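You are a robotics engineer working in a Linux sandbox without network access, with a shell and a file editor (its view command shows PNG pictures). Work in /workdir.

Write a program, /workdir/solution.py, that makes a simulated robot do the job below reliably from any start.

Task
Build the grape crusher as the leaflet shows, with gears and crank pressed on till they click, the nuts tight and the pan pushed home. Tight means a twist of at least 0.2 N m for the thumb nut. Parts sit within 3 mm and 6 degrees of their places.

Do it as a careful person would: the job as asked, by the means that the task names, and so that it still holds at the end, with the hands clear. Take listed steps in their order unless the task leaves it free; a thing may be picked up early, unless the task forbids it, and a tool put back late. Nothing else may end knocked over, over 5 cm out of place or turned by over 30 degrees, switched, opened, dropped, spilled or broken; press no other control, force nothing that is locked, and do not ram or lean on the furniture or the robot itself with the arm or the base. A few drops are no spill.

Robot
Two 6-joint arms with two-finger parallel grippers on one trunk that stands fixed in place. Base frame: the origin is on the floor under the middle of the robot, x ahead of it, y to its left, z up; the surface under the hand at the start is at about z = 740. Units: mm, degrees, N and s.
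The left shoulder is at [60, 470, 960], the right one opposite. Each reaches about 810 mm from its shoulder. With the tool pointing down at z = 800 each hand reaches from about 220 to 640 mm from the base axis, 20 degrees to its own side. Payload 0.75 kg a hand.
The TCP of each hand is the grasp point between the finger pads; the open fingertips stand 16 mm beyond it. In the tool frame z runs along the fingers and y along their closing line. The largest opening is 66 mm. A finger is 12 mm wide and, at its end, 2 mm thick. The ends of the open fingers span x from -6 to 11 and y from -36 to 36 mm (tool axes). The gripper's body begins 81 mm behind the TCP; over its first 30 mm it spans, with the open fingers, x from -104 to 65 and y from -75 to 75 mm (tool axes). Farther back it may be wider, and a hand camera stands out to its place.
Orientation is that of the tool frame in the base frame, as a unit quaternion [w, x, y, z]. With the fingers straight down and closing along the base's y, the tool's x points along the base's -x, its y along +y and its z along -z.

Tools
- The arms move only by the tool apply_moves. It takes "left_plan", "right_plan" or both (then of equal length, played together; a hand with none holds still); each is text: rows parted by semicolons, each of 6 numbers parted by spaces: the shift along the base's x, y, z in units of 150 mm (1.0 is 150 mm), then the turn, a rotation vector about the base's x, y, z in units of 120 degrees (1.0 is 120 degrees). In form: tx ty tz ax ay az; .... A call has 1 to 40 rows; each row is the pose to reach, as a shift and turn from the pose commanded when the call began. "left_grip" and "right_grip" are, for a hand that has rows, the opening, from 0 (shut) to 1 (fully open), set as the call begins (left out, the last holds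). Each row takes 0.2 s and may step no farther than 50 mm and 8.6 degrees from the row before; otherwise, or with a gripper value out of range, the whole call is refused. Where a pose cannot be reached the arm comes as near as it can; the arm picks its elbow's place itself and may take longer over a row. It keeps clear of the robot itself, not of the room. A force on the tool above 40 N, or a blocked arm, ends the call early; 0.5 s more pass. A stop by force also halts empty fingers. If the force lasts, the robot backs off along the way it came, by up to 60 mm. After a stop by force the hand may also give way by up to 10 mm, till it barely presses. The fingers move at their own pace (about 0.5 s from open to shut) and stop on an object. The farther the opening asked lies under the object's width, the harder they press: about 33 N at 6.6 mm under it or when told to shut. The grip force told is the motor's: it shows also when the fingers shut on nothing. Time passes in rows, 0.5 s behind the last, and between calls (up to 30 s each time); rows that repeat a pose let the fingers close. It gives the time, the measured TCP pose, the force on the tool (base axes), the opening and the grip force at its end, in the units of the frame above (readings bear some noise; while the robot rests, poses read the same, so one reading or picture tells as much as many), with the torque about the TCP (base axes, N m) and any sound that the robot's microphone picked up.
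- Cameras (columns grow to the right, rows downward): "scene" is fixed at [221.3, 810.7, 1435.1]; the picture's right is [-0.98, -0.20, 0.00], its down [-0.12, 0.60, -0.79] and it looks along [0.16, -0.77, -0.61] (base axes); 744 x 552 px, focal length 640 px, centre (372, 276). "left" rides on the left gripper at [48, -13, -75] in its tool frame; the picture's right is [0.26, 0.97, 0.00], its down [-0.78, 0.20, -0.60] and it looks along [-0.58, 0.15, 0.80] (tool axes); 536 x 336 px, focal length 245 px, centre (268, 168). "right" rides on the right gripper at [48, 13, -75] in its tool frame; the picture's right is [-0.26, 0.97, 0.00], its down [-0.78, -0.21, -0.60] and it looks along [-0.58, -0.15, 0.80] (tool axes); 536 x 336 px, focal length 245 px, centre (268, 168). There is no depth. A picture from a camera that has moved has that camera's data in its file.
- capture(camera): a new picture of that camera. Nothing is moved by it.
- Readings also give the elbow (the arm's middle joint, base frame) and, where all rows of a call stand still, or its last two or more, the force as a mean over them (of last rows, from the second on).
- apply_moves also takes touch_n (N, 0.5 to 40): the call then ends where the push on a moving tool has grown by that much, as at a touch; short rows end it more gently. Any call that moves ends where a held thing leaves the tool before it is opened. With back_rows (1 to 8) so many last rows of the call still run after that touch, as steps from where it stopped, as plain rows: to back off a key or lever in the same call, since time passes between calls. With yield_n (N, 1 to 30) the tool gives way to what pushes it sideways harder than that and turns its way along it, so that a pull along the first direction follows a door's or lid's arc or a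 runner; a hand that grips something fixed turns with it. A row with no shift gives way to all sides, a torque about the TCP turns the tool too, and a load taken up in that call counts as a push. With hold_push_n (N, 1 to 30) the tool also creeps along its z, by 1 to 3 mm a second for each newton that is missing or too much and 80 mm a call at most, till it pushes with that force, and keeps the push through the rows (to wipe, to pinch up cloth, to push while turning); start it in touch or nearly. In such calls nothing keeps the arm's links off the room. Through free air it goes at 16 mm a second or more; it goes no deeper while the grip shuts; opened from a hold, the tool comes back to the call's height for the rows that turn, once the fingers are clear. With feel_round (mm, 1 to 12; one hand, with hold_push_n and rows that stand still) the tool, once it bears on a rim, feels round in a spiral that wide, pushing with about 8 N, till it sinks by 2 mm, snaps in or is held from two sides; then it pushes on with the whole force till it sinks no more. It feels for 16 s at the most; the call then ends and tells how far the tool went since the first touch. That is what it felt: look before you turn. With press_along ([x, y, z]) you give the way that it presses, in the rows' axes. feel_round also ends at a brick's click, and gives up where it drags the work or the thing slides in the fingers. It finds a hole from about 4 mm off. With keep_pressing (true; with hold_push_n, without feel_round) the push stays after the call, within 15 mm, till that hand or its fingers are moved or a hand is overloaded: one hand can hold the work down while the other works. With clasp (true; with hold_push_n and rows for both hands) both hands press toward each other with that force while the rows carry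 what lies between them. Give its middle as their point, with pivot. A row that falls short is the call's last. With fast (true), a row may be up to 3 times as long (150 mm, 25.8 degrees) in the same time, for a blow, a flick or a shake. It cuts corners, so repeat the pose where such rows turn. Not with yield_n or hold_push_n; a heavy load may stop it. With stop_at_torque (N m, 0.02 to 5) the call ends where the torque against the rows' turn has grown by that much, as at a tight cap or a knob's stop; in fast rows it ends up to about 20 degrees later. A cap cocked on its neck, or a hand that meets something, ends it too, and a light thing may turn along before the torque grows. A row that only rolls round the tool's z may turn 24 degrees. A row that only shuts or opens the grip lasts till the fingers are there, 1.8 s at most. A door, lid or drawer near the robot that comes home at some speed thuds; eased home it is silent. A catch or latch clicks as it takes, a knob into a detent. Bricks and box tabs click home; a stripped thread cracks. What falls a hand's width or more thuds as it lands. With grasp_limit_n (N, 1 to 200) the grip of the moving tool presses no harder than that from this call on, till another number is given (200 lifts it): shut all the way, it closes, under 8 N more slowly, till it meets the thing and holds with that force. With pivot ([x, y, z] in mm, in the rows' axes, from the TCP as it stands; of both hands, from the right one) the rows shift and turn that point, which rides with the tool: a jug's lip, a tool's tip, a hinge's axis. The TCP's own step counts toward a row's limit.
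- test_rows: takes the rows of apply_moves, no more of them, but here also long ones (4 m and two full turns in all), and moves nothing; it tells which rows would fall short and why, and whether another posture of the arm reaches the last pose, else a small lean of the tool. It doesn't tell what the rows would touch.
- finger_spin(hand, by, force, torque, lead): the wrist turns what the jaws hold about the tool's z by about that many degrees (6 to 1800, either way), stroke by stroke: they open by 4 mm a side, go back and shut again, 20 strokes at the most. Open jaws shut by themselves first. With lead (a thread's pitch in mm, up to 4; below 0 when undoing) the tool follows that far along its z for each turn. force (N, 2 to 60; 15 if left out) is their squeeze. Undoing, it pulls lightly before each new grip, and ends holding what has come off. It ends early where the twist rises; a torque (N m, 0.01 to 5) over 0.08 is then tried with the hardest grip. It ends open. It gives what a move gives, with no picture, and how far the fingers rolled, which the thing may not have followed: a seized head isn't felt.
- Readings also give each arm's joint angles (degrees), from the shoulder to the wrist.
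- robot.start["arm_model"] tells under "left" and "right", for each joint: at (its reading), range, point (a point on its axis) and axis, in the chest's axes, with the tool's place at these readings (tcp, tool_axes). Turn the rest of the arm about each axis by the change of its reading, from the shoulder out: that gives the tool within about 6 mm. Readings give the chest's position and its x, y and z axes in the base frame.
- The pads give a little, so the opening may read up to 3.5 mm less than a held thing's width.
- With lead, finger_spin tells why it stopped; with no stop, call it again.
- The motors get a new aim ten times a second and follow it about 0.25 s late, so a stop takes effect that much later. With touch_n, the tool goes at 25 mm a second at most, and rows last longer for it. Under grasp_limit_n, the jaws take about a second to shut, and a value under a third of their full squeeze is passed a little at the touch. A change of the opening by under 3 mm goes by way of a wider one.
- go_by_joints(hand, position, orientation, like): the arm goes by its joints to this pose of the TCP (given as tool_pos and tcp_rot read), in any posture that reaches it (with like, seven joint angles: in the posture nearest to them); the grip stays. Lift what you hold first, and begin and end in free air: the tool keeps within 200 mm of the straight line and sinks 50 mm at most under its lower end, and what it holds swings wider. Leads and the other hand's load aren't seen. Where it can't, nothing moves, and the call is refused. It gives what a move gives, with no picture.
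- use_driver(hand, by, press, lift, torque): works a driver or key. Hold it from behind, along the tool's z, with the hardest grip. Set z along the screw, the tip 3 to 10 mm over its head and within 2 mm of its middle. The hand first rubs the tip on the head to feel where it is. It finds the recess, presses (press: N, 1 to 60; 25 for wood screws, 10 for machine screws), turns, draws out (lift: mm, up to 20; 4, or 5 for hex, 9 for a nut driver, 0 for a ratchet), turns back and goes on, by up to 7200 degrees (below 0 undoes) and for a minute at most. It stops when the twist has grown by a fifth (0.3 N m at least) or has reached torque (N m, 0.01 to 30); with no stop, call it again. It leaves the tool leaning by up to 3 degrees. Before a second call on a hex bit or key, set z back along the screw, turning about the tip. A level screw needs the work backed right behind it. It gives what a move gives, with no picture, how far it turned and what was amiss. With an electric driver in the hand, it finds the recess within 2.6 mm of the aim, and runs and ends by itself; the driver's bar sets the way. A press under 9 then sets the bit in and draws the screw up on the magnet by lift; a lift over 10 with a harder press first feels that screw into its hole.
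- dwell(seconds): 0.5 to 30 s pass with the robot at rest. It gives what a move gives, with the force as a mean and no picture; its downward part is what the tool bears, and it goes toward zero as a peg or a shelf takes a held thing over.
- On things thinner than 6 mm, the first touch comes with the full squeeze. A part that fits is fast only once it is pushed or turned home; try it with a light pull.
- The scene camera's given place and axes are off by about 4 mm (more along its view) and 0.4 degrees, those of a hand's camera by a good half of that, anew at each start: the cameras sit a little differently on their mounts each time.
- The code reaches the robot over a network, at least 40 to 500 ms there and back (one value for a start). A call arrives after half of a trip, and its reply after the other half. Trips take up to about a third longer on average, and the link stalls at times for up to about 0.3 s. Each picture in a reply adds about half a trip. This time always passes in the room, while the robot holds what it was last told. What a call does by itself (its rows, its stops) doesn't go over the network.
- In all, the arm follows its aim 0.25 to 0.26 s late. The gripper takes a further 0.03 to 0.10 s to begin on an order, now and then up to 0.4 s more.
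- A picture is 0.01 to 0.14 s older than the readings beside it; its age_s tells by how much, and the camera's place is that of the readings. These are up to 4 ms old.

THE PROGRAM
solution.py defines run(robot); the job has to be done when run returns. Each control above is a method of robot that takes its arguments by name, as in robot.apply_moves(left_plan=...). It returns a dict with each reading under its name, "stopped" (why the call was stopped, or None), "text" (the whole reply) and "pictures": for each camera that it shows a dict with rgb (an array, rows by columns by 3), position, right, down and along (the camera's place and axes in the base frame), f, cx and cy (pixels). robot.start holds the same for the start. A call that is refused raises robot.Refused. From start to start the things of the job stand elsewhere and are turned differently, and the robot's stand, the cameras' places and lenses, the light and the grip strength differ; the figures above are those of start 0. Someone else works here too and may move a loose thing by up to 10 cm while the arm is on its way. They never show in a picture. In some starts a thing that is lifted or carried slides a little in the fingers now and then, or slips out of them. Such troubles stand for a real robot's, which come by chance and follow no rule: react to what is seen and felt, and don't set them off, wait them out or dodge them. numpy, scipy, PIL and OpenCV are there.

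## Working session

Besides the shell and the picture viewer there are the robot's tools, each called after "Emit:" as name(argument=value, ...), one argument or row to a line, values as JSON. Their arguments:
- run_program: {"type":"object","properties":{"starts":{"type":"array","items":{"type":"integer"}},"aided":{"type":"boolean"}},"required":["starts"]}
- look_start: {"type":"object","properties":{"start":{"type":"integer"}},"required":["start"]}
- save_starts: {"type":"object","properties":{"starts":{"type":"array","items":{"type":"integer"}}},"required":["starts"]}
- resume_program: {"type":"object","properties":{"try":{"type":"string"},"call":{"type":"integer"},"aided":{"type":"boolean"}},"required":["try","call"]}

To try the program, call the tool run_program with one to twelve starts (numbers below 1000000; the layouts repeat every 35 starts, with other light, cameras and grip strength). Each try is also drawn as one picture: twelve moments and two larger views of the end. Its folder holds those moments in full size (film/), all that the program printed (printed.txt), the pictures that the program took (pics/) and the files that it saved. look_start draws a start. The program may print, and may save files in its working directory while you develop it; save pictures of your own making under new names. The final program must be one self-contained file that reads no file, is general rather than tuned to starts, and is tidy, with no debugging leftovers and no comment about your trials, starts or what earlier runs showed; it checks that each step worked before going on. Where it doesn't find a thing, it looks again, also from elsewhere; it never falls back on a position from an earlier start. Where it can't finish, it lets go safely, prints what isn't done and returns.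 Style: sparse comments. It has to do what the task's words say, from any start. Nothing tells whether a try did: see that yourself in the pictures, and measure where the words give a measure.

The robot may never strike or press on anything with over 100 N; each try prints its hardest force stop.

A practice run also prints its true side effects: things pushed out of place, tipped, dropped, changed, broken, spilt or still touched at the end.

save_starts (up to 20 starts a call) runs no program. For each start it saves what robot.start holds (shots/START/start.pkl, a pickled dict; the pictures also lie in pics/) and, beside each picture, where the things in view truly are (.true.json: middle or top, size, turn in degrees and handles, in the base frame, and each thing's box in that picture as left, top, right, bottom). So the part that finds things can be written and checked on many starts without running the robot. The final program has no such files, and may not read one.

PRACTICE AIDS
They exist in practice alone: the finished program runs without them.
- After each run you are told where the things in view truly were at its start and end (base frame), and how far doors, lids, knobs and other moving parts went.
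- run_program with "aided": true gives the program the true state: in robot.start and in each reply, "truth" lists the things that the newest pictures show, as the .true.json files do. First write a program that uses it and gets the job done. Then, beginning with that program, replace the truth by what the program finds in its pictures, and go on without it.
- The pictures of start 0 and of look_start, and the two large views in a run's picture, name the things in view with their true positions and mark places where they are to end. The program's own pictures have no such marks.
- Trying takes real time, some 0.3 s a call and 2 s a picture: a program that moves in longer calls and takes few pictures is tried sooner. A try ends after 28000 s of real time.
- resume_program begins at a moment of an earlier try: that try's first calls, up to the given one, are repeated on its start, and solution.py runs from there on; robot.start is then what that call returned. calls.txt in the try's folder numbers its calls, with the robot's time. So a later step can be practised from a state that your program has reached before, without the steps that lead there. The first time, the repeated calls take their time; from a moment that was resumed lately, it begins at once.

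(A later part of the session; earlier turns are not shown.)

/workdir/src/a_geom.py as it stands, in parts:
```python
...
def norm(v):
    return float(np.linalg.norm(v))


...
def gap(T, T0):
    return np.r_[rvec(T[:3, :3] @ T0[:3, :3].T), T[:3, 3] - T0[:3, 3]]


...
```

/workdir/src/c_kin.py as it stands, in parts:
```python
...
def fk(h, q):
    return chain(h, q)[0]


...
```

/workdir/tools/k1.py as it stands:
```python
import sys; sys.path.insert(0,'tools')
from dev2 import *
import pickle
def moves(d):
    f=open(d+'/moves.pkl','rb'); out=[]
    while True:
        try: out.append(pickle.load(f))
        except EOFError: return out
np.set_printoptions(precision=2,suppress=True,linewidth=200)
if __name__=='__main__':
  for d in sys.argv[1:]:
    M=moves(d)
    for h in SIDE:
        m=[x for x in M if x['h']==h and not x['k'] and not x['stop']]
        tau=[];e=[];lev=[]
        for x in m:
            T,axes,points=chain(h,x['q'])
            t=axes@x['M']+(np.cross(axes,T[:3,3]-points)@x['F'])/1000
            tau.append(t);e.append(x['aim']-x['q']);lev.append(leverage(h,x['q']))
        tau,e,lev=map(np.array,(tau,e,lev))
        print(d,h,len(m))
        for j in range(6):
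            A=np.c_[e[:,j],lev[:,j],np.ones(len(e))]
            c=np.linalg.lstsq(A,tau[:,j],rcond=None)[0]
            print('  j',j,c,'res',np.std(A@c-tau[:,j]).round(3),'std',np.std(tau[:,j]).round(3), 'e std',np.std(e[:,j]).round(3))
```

```bash
cd /workdir; cat > tools/k3.py <<'E'
from k1 import *
M=moves(sys.argv[1]); a,b=int(sys.argv[2]),int(sys.argv[3])
for x in M:
    if a<=x['n']<=b:
        h=x['h']; d=gap(fk(h,x['aim']),fk(h,x['a0'])); m=gap(fk(h,x['q']),fk(h,x['q0']))
        print(x['n'],'T' if norm(d[:3])>1e-3 else 's','f' if x['free'] else '-',len(x['aims']),'cmd',d[3:].round(1),'went',m[3:].round(1),'da',(x['aim']-x['a0'])[:5],'dq',(x['q']-x['q0'])[:5],'e',(x['q']-x['aim'])[:5])
        last=x
print(last['q'],last['band'])
E
cd tools; python k3.py ../runs/028_start9 366 405 | cut -c1-230
```

```text
367 T f 2 cmd [11.5  2.6  8.7] went [11.5  2.6  7.8] da [-0.92  0.28 -1.84 -1.6   0.67] dq [-0.97  0.45 -1.79 -1.2   0.94] e [ 0.6  -1.06  0.42 -0.11 -1.21]
369 s f 3 cmd [ 3.5 -0.6  2.1] went [ 3.7 -0.2  2.2] da [-0.39 -0.02 -0.56 -1.74 -0.09] dq [-0.4   0.05 -0.62 -1.65  0.05] e [ 0.59 -0.99  0.36 -0.02 -1.08]
370 s - 4 cmd [-0.1  5.  11.3] went [ 1.  -0.2 -0.8] da [ 0.51 -1.12 -0.87 -3.37 -1.28] dq [-0.03  0.02 -0.63 -3.44 -0.96] e [ 0.05  0.15  0.6  -0.1  -0.76]
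371 s - 2 cmd [-1.3 -1.5 -2.8] went [0.9 0.7 1.3] da [-0.03  0.12  0.52  1.33  0.32] dq [ 0.04 -0.01 -0.04  1.09  0.03] e [ 0.11  0.02  0.04 -0.33 -1.04]
373 s - 1 cmd [ 1.8 -1.5  0.2] went [-0.2  0.2  0.2] da [-0.32  0.   -0.06 -0.61  0.16] dq [ 0.01 -0.02  0.   -0.06  0.04] e [ 0.44 -0.01  0.11  0.21 -1.17]
374 s f 1 cmd [-1.8 -2.2 -2. ] went [-1.2 -0.5 -0.6] da [-0.05 -0.1   0.74  1.28  0.34] dq [-0.02 -0.01  0.36  0.91  0.44] e [ 0.46  0.08 -0.28 -0.15 -1.07]
375 s f 1 cmd [1.4 1.3 1.5] went [-1.2 -0.4 -1. ] da [-0.01  0.03 -0.5  -0.98 -0.22] dq [-0.02 -0.02  0.05 -1.11  0.01] e [ 0.45  0.02  0.28 -0.29 -0.84]
376 s f 1 cmd [-0.1  0.2 -1.5] went [0.2 0.  0.3] da [ 0.03  0.21 -0.01  0.48  0.08] dq [ 0.01 -0.03 -0.02  0.01 -0.06] e [ 0.43 -0.22  0.27 -0.76 -0.98]
377 s - 2 cmd [-1.2  1.1 -0.9] went [ 1.6 -0.   0.8] da [ 0.22  0.11  0.03  0.63 -0.06] dq [-0.01  0.02 -0.03  1.24 -0.07] e [ 0.2  -0.31  0.2  -0.15 -0.99]
378 s - 2 cmd [ 0.2 -0.   0.6] went [0.1 0.1 0.2] da [-0.02 -0.06 -0.04 -0.24 -0.03] dq [-0.03  0.01 -0.02 -0.04  0.1 ] e [ 0.19 -0.24  0.22  0.05 -0.85]
379 s - 2 cmd [ 0.1 -0.1  1.4] went [-0.3  0.1 -0.2] da [-0.02 -0.19  0.   -0.43 -0.08] dq [ 0.04 -0.01 -0.04 -0.41 -0.13] e [ 0.25 -0.06  0.17  0.07 -0.9 ]
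381 s - 1 cmd [ 0.4 -0.4  0.2] went [-0.1  0.1  0.1] da [-0.08 -0.03  0.01 -0.17  0.03] dq [-0.01 -0.01 -0.04 -0.29  0.02] e [ 0.31 -0.03  0.13 -0.05 -0.92]
382 s f 1 cmd [ 1.6 -0.8  1.3] went [-0.5  0.3 -0.1] da [-0.22 -0.1  -0.16 -0.89  0.01] dq [-0.    0.01 -0.09 -0.82  0.02] e [ 0.53  0.07  0.2   0.01 -0.91]
383 s f 1 cmd [0.5 0.1 1.1] went [0.1 0.5 1. ] da [-0.03 -0.09 -0.12 -0.49 -0.08] dq [-0.   -0.06 -0.14 -0.59  0.  ] e [ 0.57  0.1   0.17 -0.09 -0.83]
384 s f 2 cmd [-3.6 -3.1 -4.2] went [ 1.2 -0.3  0.7] da [ 0.03 -0.03  1.25  2.58  0.57] dq [0.   0.01 0.23 2.4  0.17] e [ 0.54  0.15 -0.84 -0.27 -1.23]
385 s f 4 cmd [-6.   2.1 -3.5] went [-2.2 -2.4 -3.2] da [0.78 0.11 0.77 2.97 0.01] dq [ 0.14 -0.04  0.94  2.75  0.08] e [-0.11 -0.   -0.67 -0.49 -1.15]
386 s - 3 cmd [3.2 3.7 4.3] went [-0.2  2.1  0.8] da [ 0.07  0.02 -1.25 -2.38 -0.69] dq [ 0.14  0.03 -0.66 -2.58 -0.55] e [-0.04 -0.   -0.07 -0.69 -1.01]
387 s - 2 cmd [ 0.3 -0.1 -0.1] went [0.1 0.2 0.3] da [-0.03  0.03 -0.04 -0.07  0.01] dq [ 0.01 -0.02 -0.04 -0.04 -0.03] e [ 0.01 -0.05 -0.07 -0.66 -1.05]
389 s - 1 cmd [ 0.1 -0.2 -0.3] went [0.3 0.1 0.5] da [-0.03  0.03  0.02  0.05  0.04] dq [ 0.   -0.02 -0.02  0.22 -0.01] e [ 0.04 -0.1  -0.11 -0.5  -1.11]
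390 s f 2 cmd [-2.9 -3.  -3.3] went [-0.6 -0.9 -0.5] da [-0.03 -0.07  1.08  2.01  0.55] dq [ 0.01 -0.02  0.57  2.53  0.49] e [ 0.08 -0.04 -0.63  0.03 -1.16]
391 s f 1 cmd [1.4 1.  0.5] went [-0.5 -0.  -0.2] da [-0.03  0.15 -0.44 -0.63 -0.14] dq [ 0.02 -0.02  0.03 -0.24 -0.01] e [ 0.13 -0.21 -0.15  0.42 -1.03]
392 s f 1 cmd [0.1 0.1 0.2] went [-0.3  0.1 -0.1] da [-0.   -0.01 -0.05 -0.12 -0.03] dq [-0.01  0.   -0.03 -0.37  0.02] e [ 0.12 -0.2  -0.13  0.16 -0.98]
393 s f 1 cmd [-0.   0.4  1.1] went [-0.3 -0.1 -0.3] da [ 0.04 -0.12 -0.06 -0.3  -0.12] dq [ 0.01 -0.01 -0.01 -0.41 -0.1 ] e [ 0.1  -0.09 -0.08  0.05 -0.96]
394 s - 2 cmd [-0.9 -0.7 -1. ] went [0.2 0.1 0.3] da [0.02 0.   0.28 0.6  0.14] dq [-0.01 -0.   -0.01  0.19  0.06] e [ 0.07 -0.09 -0.38 -0.36 -1.04]
395 s - 2 cmd [ 3.5 -2.5 -0.1] went [-0.9  0.5 -0.3] da [-0.59  0.12 -0.22 -1.11  0.29] dq [ 0.01  0.04 -0.02 -0.52  0.18] e [ 0.67 -0.18 -0.18  0.23 -1.15]
397 s - 1 cmd [-1.3  1.4 -1.7] went [ 1.2 -0.6  0.8] da [ 0.26  0.25 -0.02  0.87 -0.03] dq [-0.08 -0.06  0.03  0.6  -0.04] e [ 0.34 -0.48 -0.13 -0.03 -1.16]
398 s f 1 cmd [-0.8  0.8  3.3] went [-0.5 -0.1 -0.4] da [ 0.15 -0.46  0.01 -0.67 -0.33] dq [ 0.01 -0.01  0.02 -0.38 -0.03] e [ 0.19 -0.04 -0.11  0.26 -0.86]
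399 s f 1 cmd [-0.3  0.5 -0.1] went [-0.2 -0.3 -0.4] da [ 0.07  0.03 -0.03  0.12 -0.04] dq [-0.02  0.01  0.01 -0.27 -0.01] e [ 0.09 -0.05 -0.07 -0.13 -0.83]
400 s f 1 cmd [ 0.3 -0.5 -1.8] went [ 0.1 -0.   0.2] da [-0.08  0.23  0.02  0.39  0.18] dq [-0.   -0.02  0.02  0.16  0.01] e [ 0.17 -0.3  -0.08 -0.36 -1.  ]
401 s f 1 cmd [-0.1 -0.  -0.3] went [-0.  0.  0.] da [0.01 0.03 0.02 0.1  0.02] dq [ 0.01 -0.   -0.    0.01 -0.01] e [ 0.17 -0.33 -0.1  -0.46 -1.03]
402 s - 2 cmd [-0.5  0.3 -0.5] went [0.8 0.3 0.5] da [0.08 0.04 0.05 0.3  0.  ] dq [ 0.02  0.03 -0.07  0.61 -0.06] e [ 0.11 -0.34 -0.22 -0.16 -1.1 ]
403 s - 2 cmd [0.2 0.1 0.2] went [-0.   0.1  0.1] da [-0.01  0.   -0.06 -0.13 -0.02] dq [ 0.01 -0.   -0.01  0.   -0.01] e [ 0.14 -0.35 -0.17 -0.02 -1.08]
405 s - 1 cmd [ 0.1  0.  -0.2] went [-0.1  0.   0. ] da [-0.    0.04 -0.01  0.04  0.01] dq [ 0.01 -0.01  0.01  0.   -0.  ] e [ 0.15 -0.39 -0.15 -0.06 -1.1 ]
[ 43.58  32.73 104.49 122.    21.9  120.99] (array([ 0.21, -0.41, -0.29, -0.19, -0.99,  2.07]), array([0.29, 0.7 , 0.35, 0.14, 0.14, 0.25]))
```

```bash
cd /workdir; ls; ls src tools runs | head -150; wc -l src/*.py
```

```text
mk.sh
old
pics
runs
shots
solution.py
src
start0
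tools
v
runs:
003_start22
004_start0
005_start0
006_start0
007_start1
007_start2
007_start3
007_start4
008_start1
008_start15
008_start4
009_start0
010_start0
010_start1
011_start0
011_start1
012_start1
013_start0
014_start0
014_start2
015_start0
015_start3
016_start1
016_start6
017_start0
017_start1
017_start11
017_start12
017_start13
017_start2
017_start20
017_start28
017_start4
017_start5
017_start6
017_start7
018_start0
019_start0
019_start10
019_start3
019_start9
020_start10
020_start14
020_start16
020_start17
020_start3
020_start9
021_start10
021_start14
021_start16
021_start17
021_start3
021_start9
022_start14
022_start9
023_start14
023_start9
024_start9
025_start14
025_start3
025_start9
026_start14
027_start14
028_start9

src:
a_geom.py
b_models.py
c_kin.py
d_view.py
e1.py
e2.py
e_calib.py
f_arm.py
g_room.py
h_find.py
i_loose.py
j_plan.py
k_hand.py
l_fit.py
m_build.py
t1.py
t10.py
t11.py
t2.py
t3.py
t4.py
t5.py
t6.py
t7.py
t8.py
t9.py
v_core.py
x_base.py
x_dev.py

tools:
b1.py
b2.py
b3.py
b4.py
b5.py
c1.py
c10.py
c11.py
c12.py
c13.py
c14.py
c2.py
c3.py
c4.py
c5.py
c6.py
c7.py
c8.py
c9.py
crop.py
d1.py
d10.py
d11.py
d12.py
d13.py
d2.py
d3.py
d4.py
d5.py
d6.py
d7.py
d8.py
d9.py
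dev.py
dev2.py
g1.py
grid.py
k1.py
k2.py
k3.py
lg.py
lg.sh
lg2.py
lg3.py
lg4.py
lg5.py
lg6.py
lg7.py
mont.py
o1.py
off.py
p1.py
   198 src/a_geom.py
   102 src/b_models.py
    71 src/c_kin.py
   218 src/d_view.py
    20 src/e1.py
    22 src/e2.py
   135 src/e_calib.py
   218 src/f_arm.py
   197 src/g_room.py
   156 src/h_find.py
   160 src/i_loose.py
   221 src/j_plan.py
   151 src/k_hand.py
   133 src/l_fit.py
    97 src/m_build.py
    28 src/t1.py
    30 src/t10.py
    36 src/t11.py
    22 src/t2.py
    28 src/t3.py
     6 src/t4.py
    30 src/t5.py
    21 src/t6.py
    16 src/t7.py
    25 src/t8.py
    28 src/t9.py
   165 src/v_core.py
   135 src/x_base.py
    90 src/x_dev.py
  2759 total
```

```bash
cd /workdir; cat src/a_geom.py src/b_models.py src/c_kin.py
```

```text
"""Builds the grape crusher with two arms, guided by edge models of its parts in the hand cameras."""
import itertools
import math

import cv2
import numpy as np
from scipy.spatial import ConvexHull
from scipy.spatial.transform import Rotation

TABLE, BOARD = 740.0, 751.0
X, Y, Z = np.eye(3)


class Trouble(Exception):
    """A step did not work."""


# ---------------------------------------------------------------- geometry (mm, degrees)

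def unit(v):
    v = np.asarray(v, float)
    return v / np.maximum(np.linalg.norm(v, axis=-1, keepdims=True), 1e-12)


def norm(v):
    return float(np.linalg.norm(v))


def angle(a, b):
    return math.degrees(math.acos(np.clip(unit(a) @ unit(b), -1, 1)))


def rot(axis, deg):
    x, y, z = axis
    c, s = math.cos(math.radians(deg)), math.sin(math.radians(deg))
    d = 1 - c
    return np.array([[c + x * x * d, x * y * d - z * s, x * z * d + y * s],
                     [x * y * d + z * s, c + y * y * d, y * z * d - x * s],
                     [x * z * d - y * s, y * z * d + x * s, c + z * z * d]])


def rmat(v):
    return rot(unit(v), norm(v))


def rvec(R):
    return np.degrees(Rotation.from_matrix(R).as_rotvec())


def onto(a, b):
    """The least rotation that takes direction a to b."""
    axis = np.cross(a, b)
    if norm(axis) < 1e-9:
        axis = np.cross(a, X if abs(a[0]) < 0.9 else Y)
    return rot(unit(axis), angle(a, b))


def pose(R=None, p=(0, 0, 0)):
    T = np.eye(4)
    if R is not None:
        T[:3, :3] = R
    T[:3, 3] = p
    return T


def at(*p):
    return pose(None, p)


def inv(T):
    return pose(T[:3, :3].T, -T[:3, :3].T @ T[:3, 3])


def put(T, P):
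    return np.asarray(P, float) @ T[:3, :3].T + T[:3, 3]


def shifted(T, d):
    return pose(T[:3, :3], T[:3, 3] + d)


def moved(T, d):
    """T turned by d[:3] about its own origin and shifted by d[3:], in base axes."""
    return pose(rmat(d[:3]) @ T[:3, :3], T[:3, 3] + d[3:])


def gap(T, T0):
    return np.r_[rvec(T[:3, :3] @ T0[:3, :3].T), T[:3, 3] - T0[:3, 3]]


def about(point, R):
    return pose(R, point - R @ point)


def spread(turn, shift, R=np.eye(3)):
    """A pose covariance from standard deviations about and along the axes of R."""
    B = np.kron(np.eye(2), R)
    return B @ np.diag(np.r_[np.ones(3) * turn, np.ones(3) * shift] ** 2) @ B.T


def box(x0, x1, y0, y1, z0, z1):
    return np.array([[x, y, z] for x in (x0, x1) for y in (y0, y1) for z in (z0, z1)], float)


def prism(outline, axis, a0, a1):
    return np.array([np.insert(np.array(q, float), axis, a) for q in outline for a in (a0, a1)])


def ring(axis, c, r, n=24):
    a = np.arange(n) * 2 * np.pi / n
    P = np.zeros((n, 3))
    P[:, (axis + 1) % 3], P[:, (axis + 2) % 3] = r * np.cos(a), r * np.sin(a)
    return P + c


def cyl(axis, c, r, a0, a1, n=24):
    e = np.eye(3)[axis]
    return np.vstack([ring(axis, c + a0 * e, r, n), ring(axis, c + a1 * e, r, n)])


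class Shape:
    """A union of convex solids with sample points along its edges; marks are outlines drawn on a face."""

    def __init__(self, solids, step, marks=()):
        self.solids = solids
        self.V = np.vstack(list(solids) + [m for m, _ in marks])
        planes, edges, base = [], [], 0
        for k, S in enumerate(solids):
            hull = ConvexHull(S)
            eq = hull.equations
            planes.append(eq[np.unique(np.round(eq, 4) + 0.0, axis=0, return_index=True)[1]])
            for i, tri in enumerate(hull.simplices):
                for j, o in enumerate(hull.neighbors[i]):
                    if o > i and eq[i, :3] @ eq[o, :3] < 0.9995:
                        a, b = np.delete(tri, j) + base
                        edges.append((a, b, eq[i, :3], eq[o, :3], k))
            base += len(S)
        for M, n in marks:
            edges += [(base + i, base + (i + 1) % len(M), n, n, -1) for i in range(len(M))]
            base += len(M)
        self.first = np.cumsum([0] + [len(p) for p in planes[:-1]])
        self.planes = np.vstack(planes)
        rows = []
        for a, b, n1, n2, k in edges:
            length = norm(self.V[a] - self.V[b])
            m = max(1, round(length / step))
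            rows += [(a, b, (i + 0.5) / m, k, length / m, *n1, *n2) for i in range(m)]
        rows = np.array(rows)
        a, b, t = rows[:, 0].astype(int), rows[:, 1].astype(int), rows[:, 2:3]
        P, n1, n2 = self.V[a] * (1 - t) + self.V[b] * t, rows[:, 5:8], rows[:, 8:11]
        cos = (n1 * n2).sum(1, keepdims=True)
        out = [self.depth(P + 0.1 * d) > 0 for d in (unit(n1 * cos - n2) + 0.3 * n1, unit(n2 * cos - n1) + 0.3 * n2, n1 + n2)]
        mark, convex, hollow = rows[:, 3] < 0, out[0] & out[1] & out[2], (out[0] ^ out[1]) & ~out[2]
        self.a, self.b, self.t = a, b, t
        self.P, self.T, self.n1, self.n2, self.length = P, unit(self.V[b] - self.V[a]), n1, n2, rows[:, 4]
        self.round, self.hollow = (cos[:, 0] > 0.85) & ~mark, hollow & ~mark
        self.keep(mark | convex | hollow)
        self.dots = np.vstack([self.V, self.P])
        self.low, self.high = self.V.min(0), self.V.max(0)
        self.mid = (self.low + self.high) / 2
        self.radius = np.linalg.norm(self.V - self.mid, axis=1).max()

    def keep(self, which):
        for name in ('a', 'b', 't', 'P', 'T', 'n1', 'n2', 'length', 'round', 'hollow'):
            setattr(self, name, getattr(self, name)[which])

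    def depth(self, P):
        """Roughly the distance of each point from the shape, below zero inside."""
        return np.maximum.reduceat(P @ self.planes[:, :3].T + self.planes[:, 3], self.first, axis=1).min(1)

    def hides(self, eye, P, grow=-0.05):
        d0 = self.planes[:, :3] @ eye + self.planes[:, 3] - grow
        rate = (P - eye) @ self.planes[:, :3].T
        rate[np.abs(rate) < 1e-9] = -1e-9
        t = -d0 / rate
        enter = np.maximum.reduceat(np.where(rate < 0, t, 0.0), self.first, axis=1)
        leave = np.minimum.reduceat(np.where(rate > 0, t, 1.0), self.first, axis=1)
        return (enter < leave).any(1)

    def seen(self, eye):
        """Indices of the edge samples in sight from eye, and which of them lie on an outline."""
        f1, f2 = (((eye - self.P) * n).sum(1) > 0 for n in (self.n1, self.n2))
        i = np.flatnonzero(np.where(self.round, f1 ^ f2, f1 | f2))
        i = i[~self.hides(eye, self.P[i])]
        return i, (f1 ^ f2)[i] & ~self.hollow[i]


def apart(a, A, b, B, enough):
    """Roughly the gap between two placed shapes, if it is less than enough."""
    C = inv(B) @ A
    middle = put(C, a.mid)
    if norm(middle - np.clip(middle, b.low, b.high)) > a.radius + enough:
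        return enough
    for shape, P in ((b, put(C, a.dots)), (a, put(inv(C), b.dots))):
        P = P[((P > shape.low - enough) & (P < shape.high + enough)).all(1)]
        if len(P):
            enough = min(enough, shape.depth(P).min())
    return enough


# ---------------------------------------------------------------- shapes (x away from the robot, y to its left, as built in)

def frame_shape():
    S = [box(-92, 66, -100, 100, 0, 9), box(44, 56, -92, 92, 9, 87), box(-56, -44, -92, 92, 57, 87)]
    for s in (-1, 1):
        for t in (-1, 1):
            S.append(prism([(t * 92, 87), (t * 31.5, 87), (t * 31.5, 112.5), (t * 32.7, 115), (t * 92, 115)], 0, s * 44, s * 56))
            S.append(cyl(2, np.array([s * 50, t * 80, 0]), 2.8, 115, 142, 16))
        S.append(prism([(-10.5, 87), (10.5, 87), (10.5, 112.5), (9.3, 115), (-9.3, 115), (-10.5, 112.5)], 0, s * 44, s * 56))
        S.append(prism([(-56, s * 92), (-56, s * 47.5), (-53, s * 45.5), (-44, s * 45.5), (-44, s * 92)], 2, 9, 57))
        S += [box(-44, 44, s * 92, s * 84, 9, 115), box(-44, 44, s * 45.5, s * 51, 9, 57)]
    return Shape(S, 4)


def finger_shape():
    blade = [(x, y, 16) for x in (8.36, -1.54) for y in (-0.12, 1.17)]
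    blade += [(21.75, 5.87, -54), (-26.95, 7, -54), (18.98, 23.89, -36.52), (-19.61, 23.89, -36.52), (21.75, 24.83, -54), (-26.95, 24.83, -54)]
    return Shape([np.array(blade), cyl(1, np.array([18.8, 0, -49.7]), 8.3, 6.2, 26, 18), box(-18, 19.2, 7.3, 25.7, -81, -54)], 2)


def roller_board_shape():
    S = [box(-119.7, 179.5, -227.3, 31.7, 0, 10.5)]
    for x, y in itertools.product((-50, 50), (0, -70)):
        S.append(box(x - 4, x + 4, y - 14, y + 14, 10.5, 30))
        S += [prism([(y + t * 14, 30), (y + t * 5.6, 30), (y + t * 5.6, 36), (y + t * 7.8, 40.7), (y + t * 14, 40.7)], 0, x - 4, x + 4) for t in (-1, 1)]
    for y in (-136.1, -200.1):
        S += [box(50.3, 61.7, y - 10.8, y + 10.8, 10.5, 69.5), cyl(0, np.array([0, y, 56.3]), 3.3, 30.5, 50.3, 12)]
    return Shape(S, 4)


def hopper_board_shape():
    return Shape([box(-76, 223.3, -41.7, 217.5, 0, 10.5), box(23.6, 35.3, -10.8, 10.8, 10.5, 95), cyl(0, Z * 82, 3.3, 2, 23.6, 12)], 4)


def leaflet_shape():
    shape = Shape([prism([(0, 4), (150, 264), (190, 4)], 1, -211, 211)], 8)
    shape.keep(shape.P[:, 0] < shape.P[:, 2] * 0.577)
    return shape


def pan_shape():
    S = [box(-48, 48, -42.4, 42.4, -21.6, -19.6), box(-73.6, -49.8, -8, 8, -7, 7)]
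    for s in (-1, 1):
        S += [box(s * 47.8, s * 49.8, -40.4, 40.4, -21.6, 21.6), box(-45.8, 45.8, s * 42.4, s * 44.4, -21.6, 21.6)]
        S += [prism(np.array([(49.8, 40.4), (48.6, 43.2), (45.8, 44.4), (45.8, 42.4), (47.8, 40.4)]) * [s, t], 2, -21.6, 21.6) for t in (-1, 1)]
    return Shape(S, 3)


def hopper_shape():
    S, rims = [], ((38.6, 33.1, 1.7), (44.8, 42, 47.8))
    for s in (-1, 1):
        S += [box(s * 38.6, s * 57, -90.2, 90.2, 0, 1.7), box(-38.6, 38.6, s * 33.1, s * 90.2, 0, 1.7)]
        S.append(np.array([(s * (x + d), t * (y + d), z) for x, y, z in rims for d in (0, 1.7) for t in (-1, 1)]))
        S.append(np.array([(t * (x + d), s * (y + d), z) for x, y, z in rims for d in (0, 1.7) for t in (-1, 1)]))
    return Shape(S, 3, [(ring(2, np.array([x, y, 1.7]), 3.7, 12), Z) for x, y in STUDS])


def block_shape():
    S = [box(-9, 9, -10, 10, -8.3, -0.9)]
    for s in (-1, 1):
        S.append(prism([(s * 10, -0.9), (s * 5.4, -0.9), (s * 5.4, 4.8), (s * 10, 8.3)], 0, -9, 9))
        S += [box(t * 9, t * 6.4, s * 10, s * 13.9, -8.3, 8.3) for t in (-1, 1)]
    return Shape(S, 1.5)


def roller_shape(tip, radius):
    o = np.zeros(3)
    return Shape([cyl(0, o, 19.6, -39.6, 39.6, 32), cyl(0, o, 5, -60.3, 60, 16), cyl(0, o, radius, -tip, -60.3, 16)], 3)


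def bar_shape():
    holes = [(ring(2, np.array([0, y, z]), 3.6, 12), n) for y in (-80, 80) for z, n in ((9, Z), (0.5, -Z))]
    shape = Shape([box(-7, 7, -90, 90, 0.5, 9)] + [box(-5.4, 5.4, s * 11.4, s * 30.7, -9, 0.5) for s in (-1, 1)], 3, holes)
    shape.length[np.abs(shape.P[:, 1]) > 75] *= 2.5
    return shape


def gear_shape(bore):
    tooth = prism([(16.8, 2.9), (21, 1.7), (23.4, 0.8), (23.4, -0.8), (21, -1.7), (16.8, -2.9)], 0, -5.35, 5.35)
    S = [cyl(0, np.zeros(3), 17.8, -5.35, 5.35)] + [tooth @ rot(X, 30 * k).T for k in range(12)]
    return Shape(S, 2.5, [(ring(0, s * 5.35 * X, bore, 16), s * X) for s in (-1, 1)])


def crank_shape():
    knob = np.vstack([cyl(0, Z * -46.3, 8.7, -30.2, -8.8, 16), cyl(0, Z * -46.3, 7, -35.2, -2.8, 16)])
    S = [cyl(0, np.zeros(3), 10.6, -9.2, 9.2), box(-2.8, 4.8, -6.6, 6.6, -51.2, 0), knob]
    return Shape(S, 2, [(ring(0, s * 9.2 * X, 6, 16), s * X) for s in (-1, 1)])


def nut_shape():
    o = np.zeros(3)
    return Shape([cyl(2, o, 12.9, -3, 8), cyl(2, o, 6.5, -8, -3, 16)], 2, [(ring(2, s * 8 * Z, 3, 12), s * Z) for s in (-1, 1)])


STUDS = list(itertools.product((50, -50), (80, -80)))
FRAME, FINGER, LEAFLET = frame_shape(), finger_shape(), leaflet_shape()
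FIXTURES = {'frame': FRAME, 'roller board': roller_board_shape(), 'hopper board': hopper_board_shape()}
SHAPES = {'pan': pan_shape(), 'hopper': hopper_shape(), 'block': block_shape(), 'bar': bar_shape(), 'nut': nut_shape(),
          'short roller': roller_shape(70.3, 4.1), 'long roller': roller_shape(90.5, 4.8),
          'yellow gear': gear_shape(5), 'red gear': gear_shape(5.9), 'crank': crank_shape()}


# ---------------------------------------------------------------- the arms' geometry

SIDE = {'left': -1, 'right': 1}
RANGE = np.array([[-100, -90, 24, -145, 10, -168], [110, 67, 168, 145, 119, 168.0]])
DOWN = np.diag([-1.0, 1.0, -1.0])
STIFFNESS = np.array([1.15, 3.5, 2.8, 1.1, 1.2, 0.38])  # N m a degree
TIP = np.array([2.5, 0, 16.0])
UPPER, FORE, HAND = np.array([59.6, 0, 299.9]), 300.0, 199.7


def shoulder(h):
    return np.array([60, -470 * SIDE[h], 960.0])


def chain(h, q):
    """The tool's pose, and each joint's axis and a point on it."""
    s = SIDE[h]
    A = rot(Z, s * q[0]) @ rot(Y, q[1])
    B = A @ rot(Y, q[2])
    C = B @ rot(Z, s * q[3])
    R = C @ rot(Y, q[4]) @ rot(Z, s * q[5])
    base = shoulder(h)
    elbow = base + A @ UPPER
    wrist = elbow + B[:, 2] * FORE
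    axes = np.array([s * Z, A[:, 1], A[:, 1], s * B[:, 2], C[:, 1], s * R[:, 2]])
    return pose(R, wrist + R[:, 2] * HAND), axes, np.array([base, base, elbow, wrist, wrist, wrist])


def fk(h, q):
    return chain(h, q)[0]


def jacobian(h, q):
    T, axes, points = chain(h, q)
    return np.hstack([axes, np.cross(axes, T[:3, 3] - points) * math.pi / 180]).T


def ik(h, T):
    """The joint angles for the poses T with the elbow up and the wrist unflipped; NaN where they are out of reach."""
    s, R = SIDE[h], T[..., :3, :3]
    x, y, z = np.moveaxis(T[..., :3, 3] - R[..., 2] * HAND - shoulder(h), -1, 0)
    upper, kink = norm(UPPER), math.atan2(UPPER[0], UPPER[2])
    d = np.sqrt(x * x + y * y + z * z)
    d = np.where((d > 130) & (d < upper + FORE - 0.3), d, np.nan)
    q0 = np.arctan2(y, x)
    q1 = np.arctan2(np.hypot(x, y), z) - np.arccos((upper ** 2 + d * d - FORE ** 2) / (2 * upper * d)) - kink
    q2 = math.pi + kink - np.arccos((upper ** 2 + FORE ** 2 - d * d) / (2 * upper * FORE))
    c0, s0, c, n = (f(a)[..., None] for a in (q0, q1 + q2) for f in (np.cos, np.sin))
    out, side = c0 * R[..., 0, :] + s0 * R[..., 1, :], c0 * R[..., 1, :] - s0 * R[..., 0, :]
    up, along = c * out - n * R[..., 2, :], n * out + c * R[..., 2, :]
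    q3, q4, q5 = np.arctan2(side[..., 2], up[..., 2]), np.arccos(np.clip(along[..., 2], -1, 1)), np.arctan2(along[..., 1], -along[..., 0])
    return np.degrees(np.stack([s * q0, q1, q2, s * q3, q4, s * q5], -1))


def strain(q):
    """How awkward a posture is: 0 well inside the joints' working range, infinite outside it."""
    room = np.minimum(q - RANGE[0], RANGE[1] - q)
    cost = (np.maximum(1 - room / [20, 15, 25, 60, 20, 25], 0) ** 2).sum(-1)
    return np.where((room > 0).all(-1), cost, np.inf)


def leverage(h, q):
    """Each joint's share of the arm's weight, about 1 with the arm stretched out level."""
    T, axes, points = chain(h, q)
    masses = [(1, (points[1] + points[2]) / 2, 0.8), (2, (points[2] + points[3]) / 2, 0.9), (4, T[:3, 3] - T[:3, 2] * 120, 0.9)]
    torque = np.zeros(6)
    for last, p, m in masses:
        torque[:last + 1] += m * (np.cross(p - points, -Z) * axes).sum(1)[:last + 1]
    return torque / [1, 1200, 500, 72, 72, 1]
```

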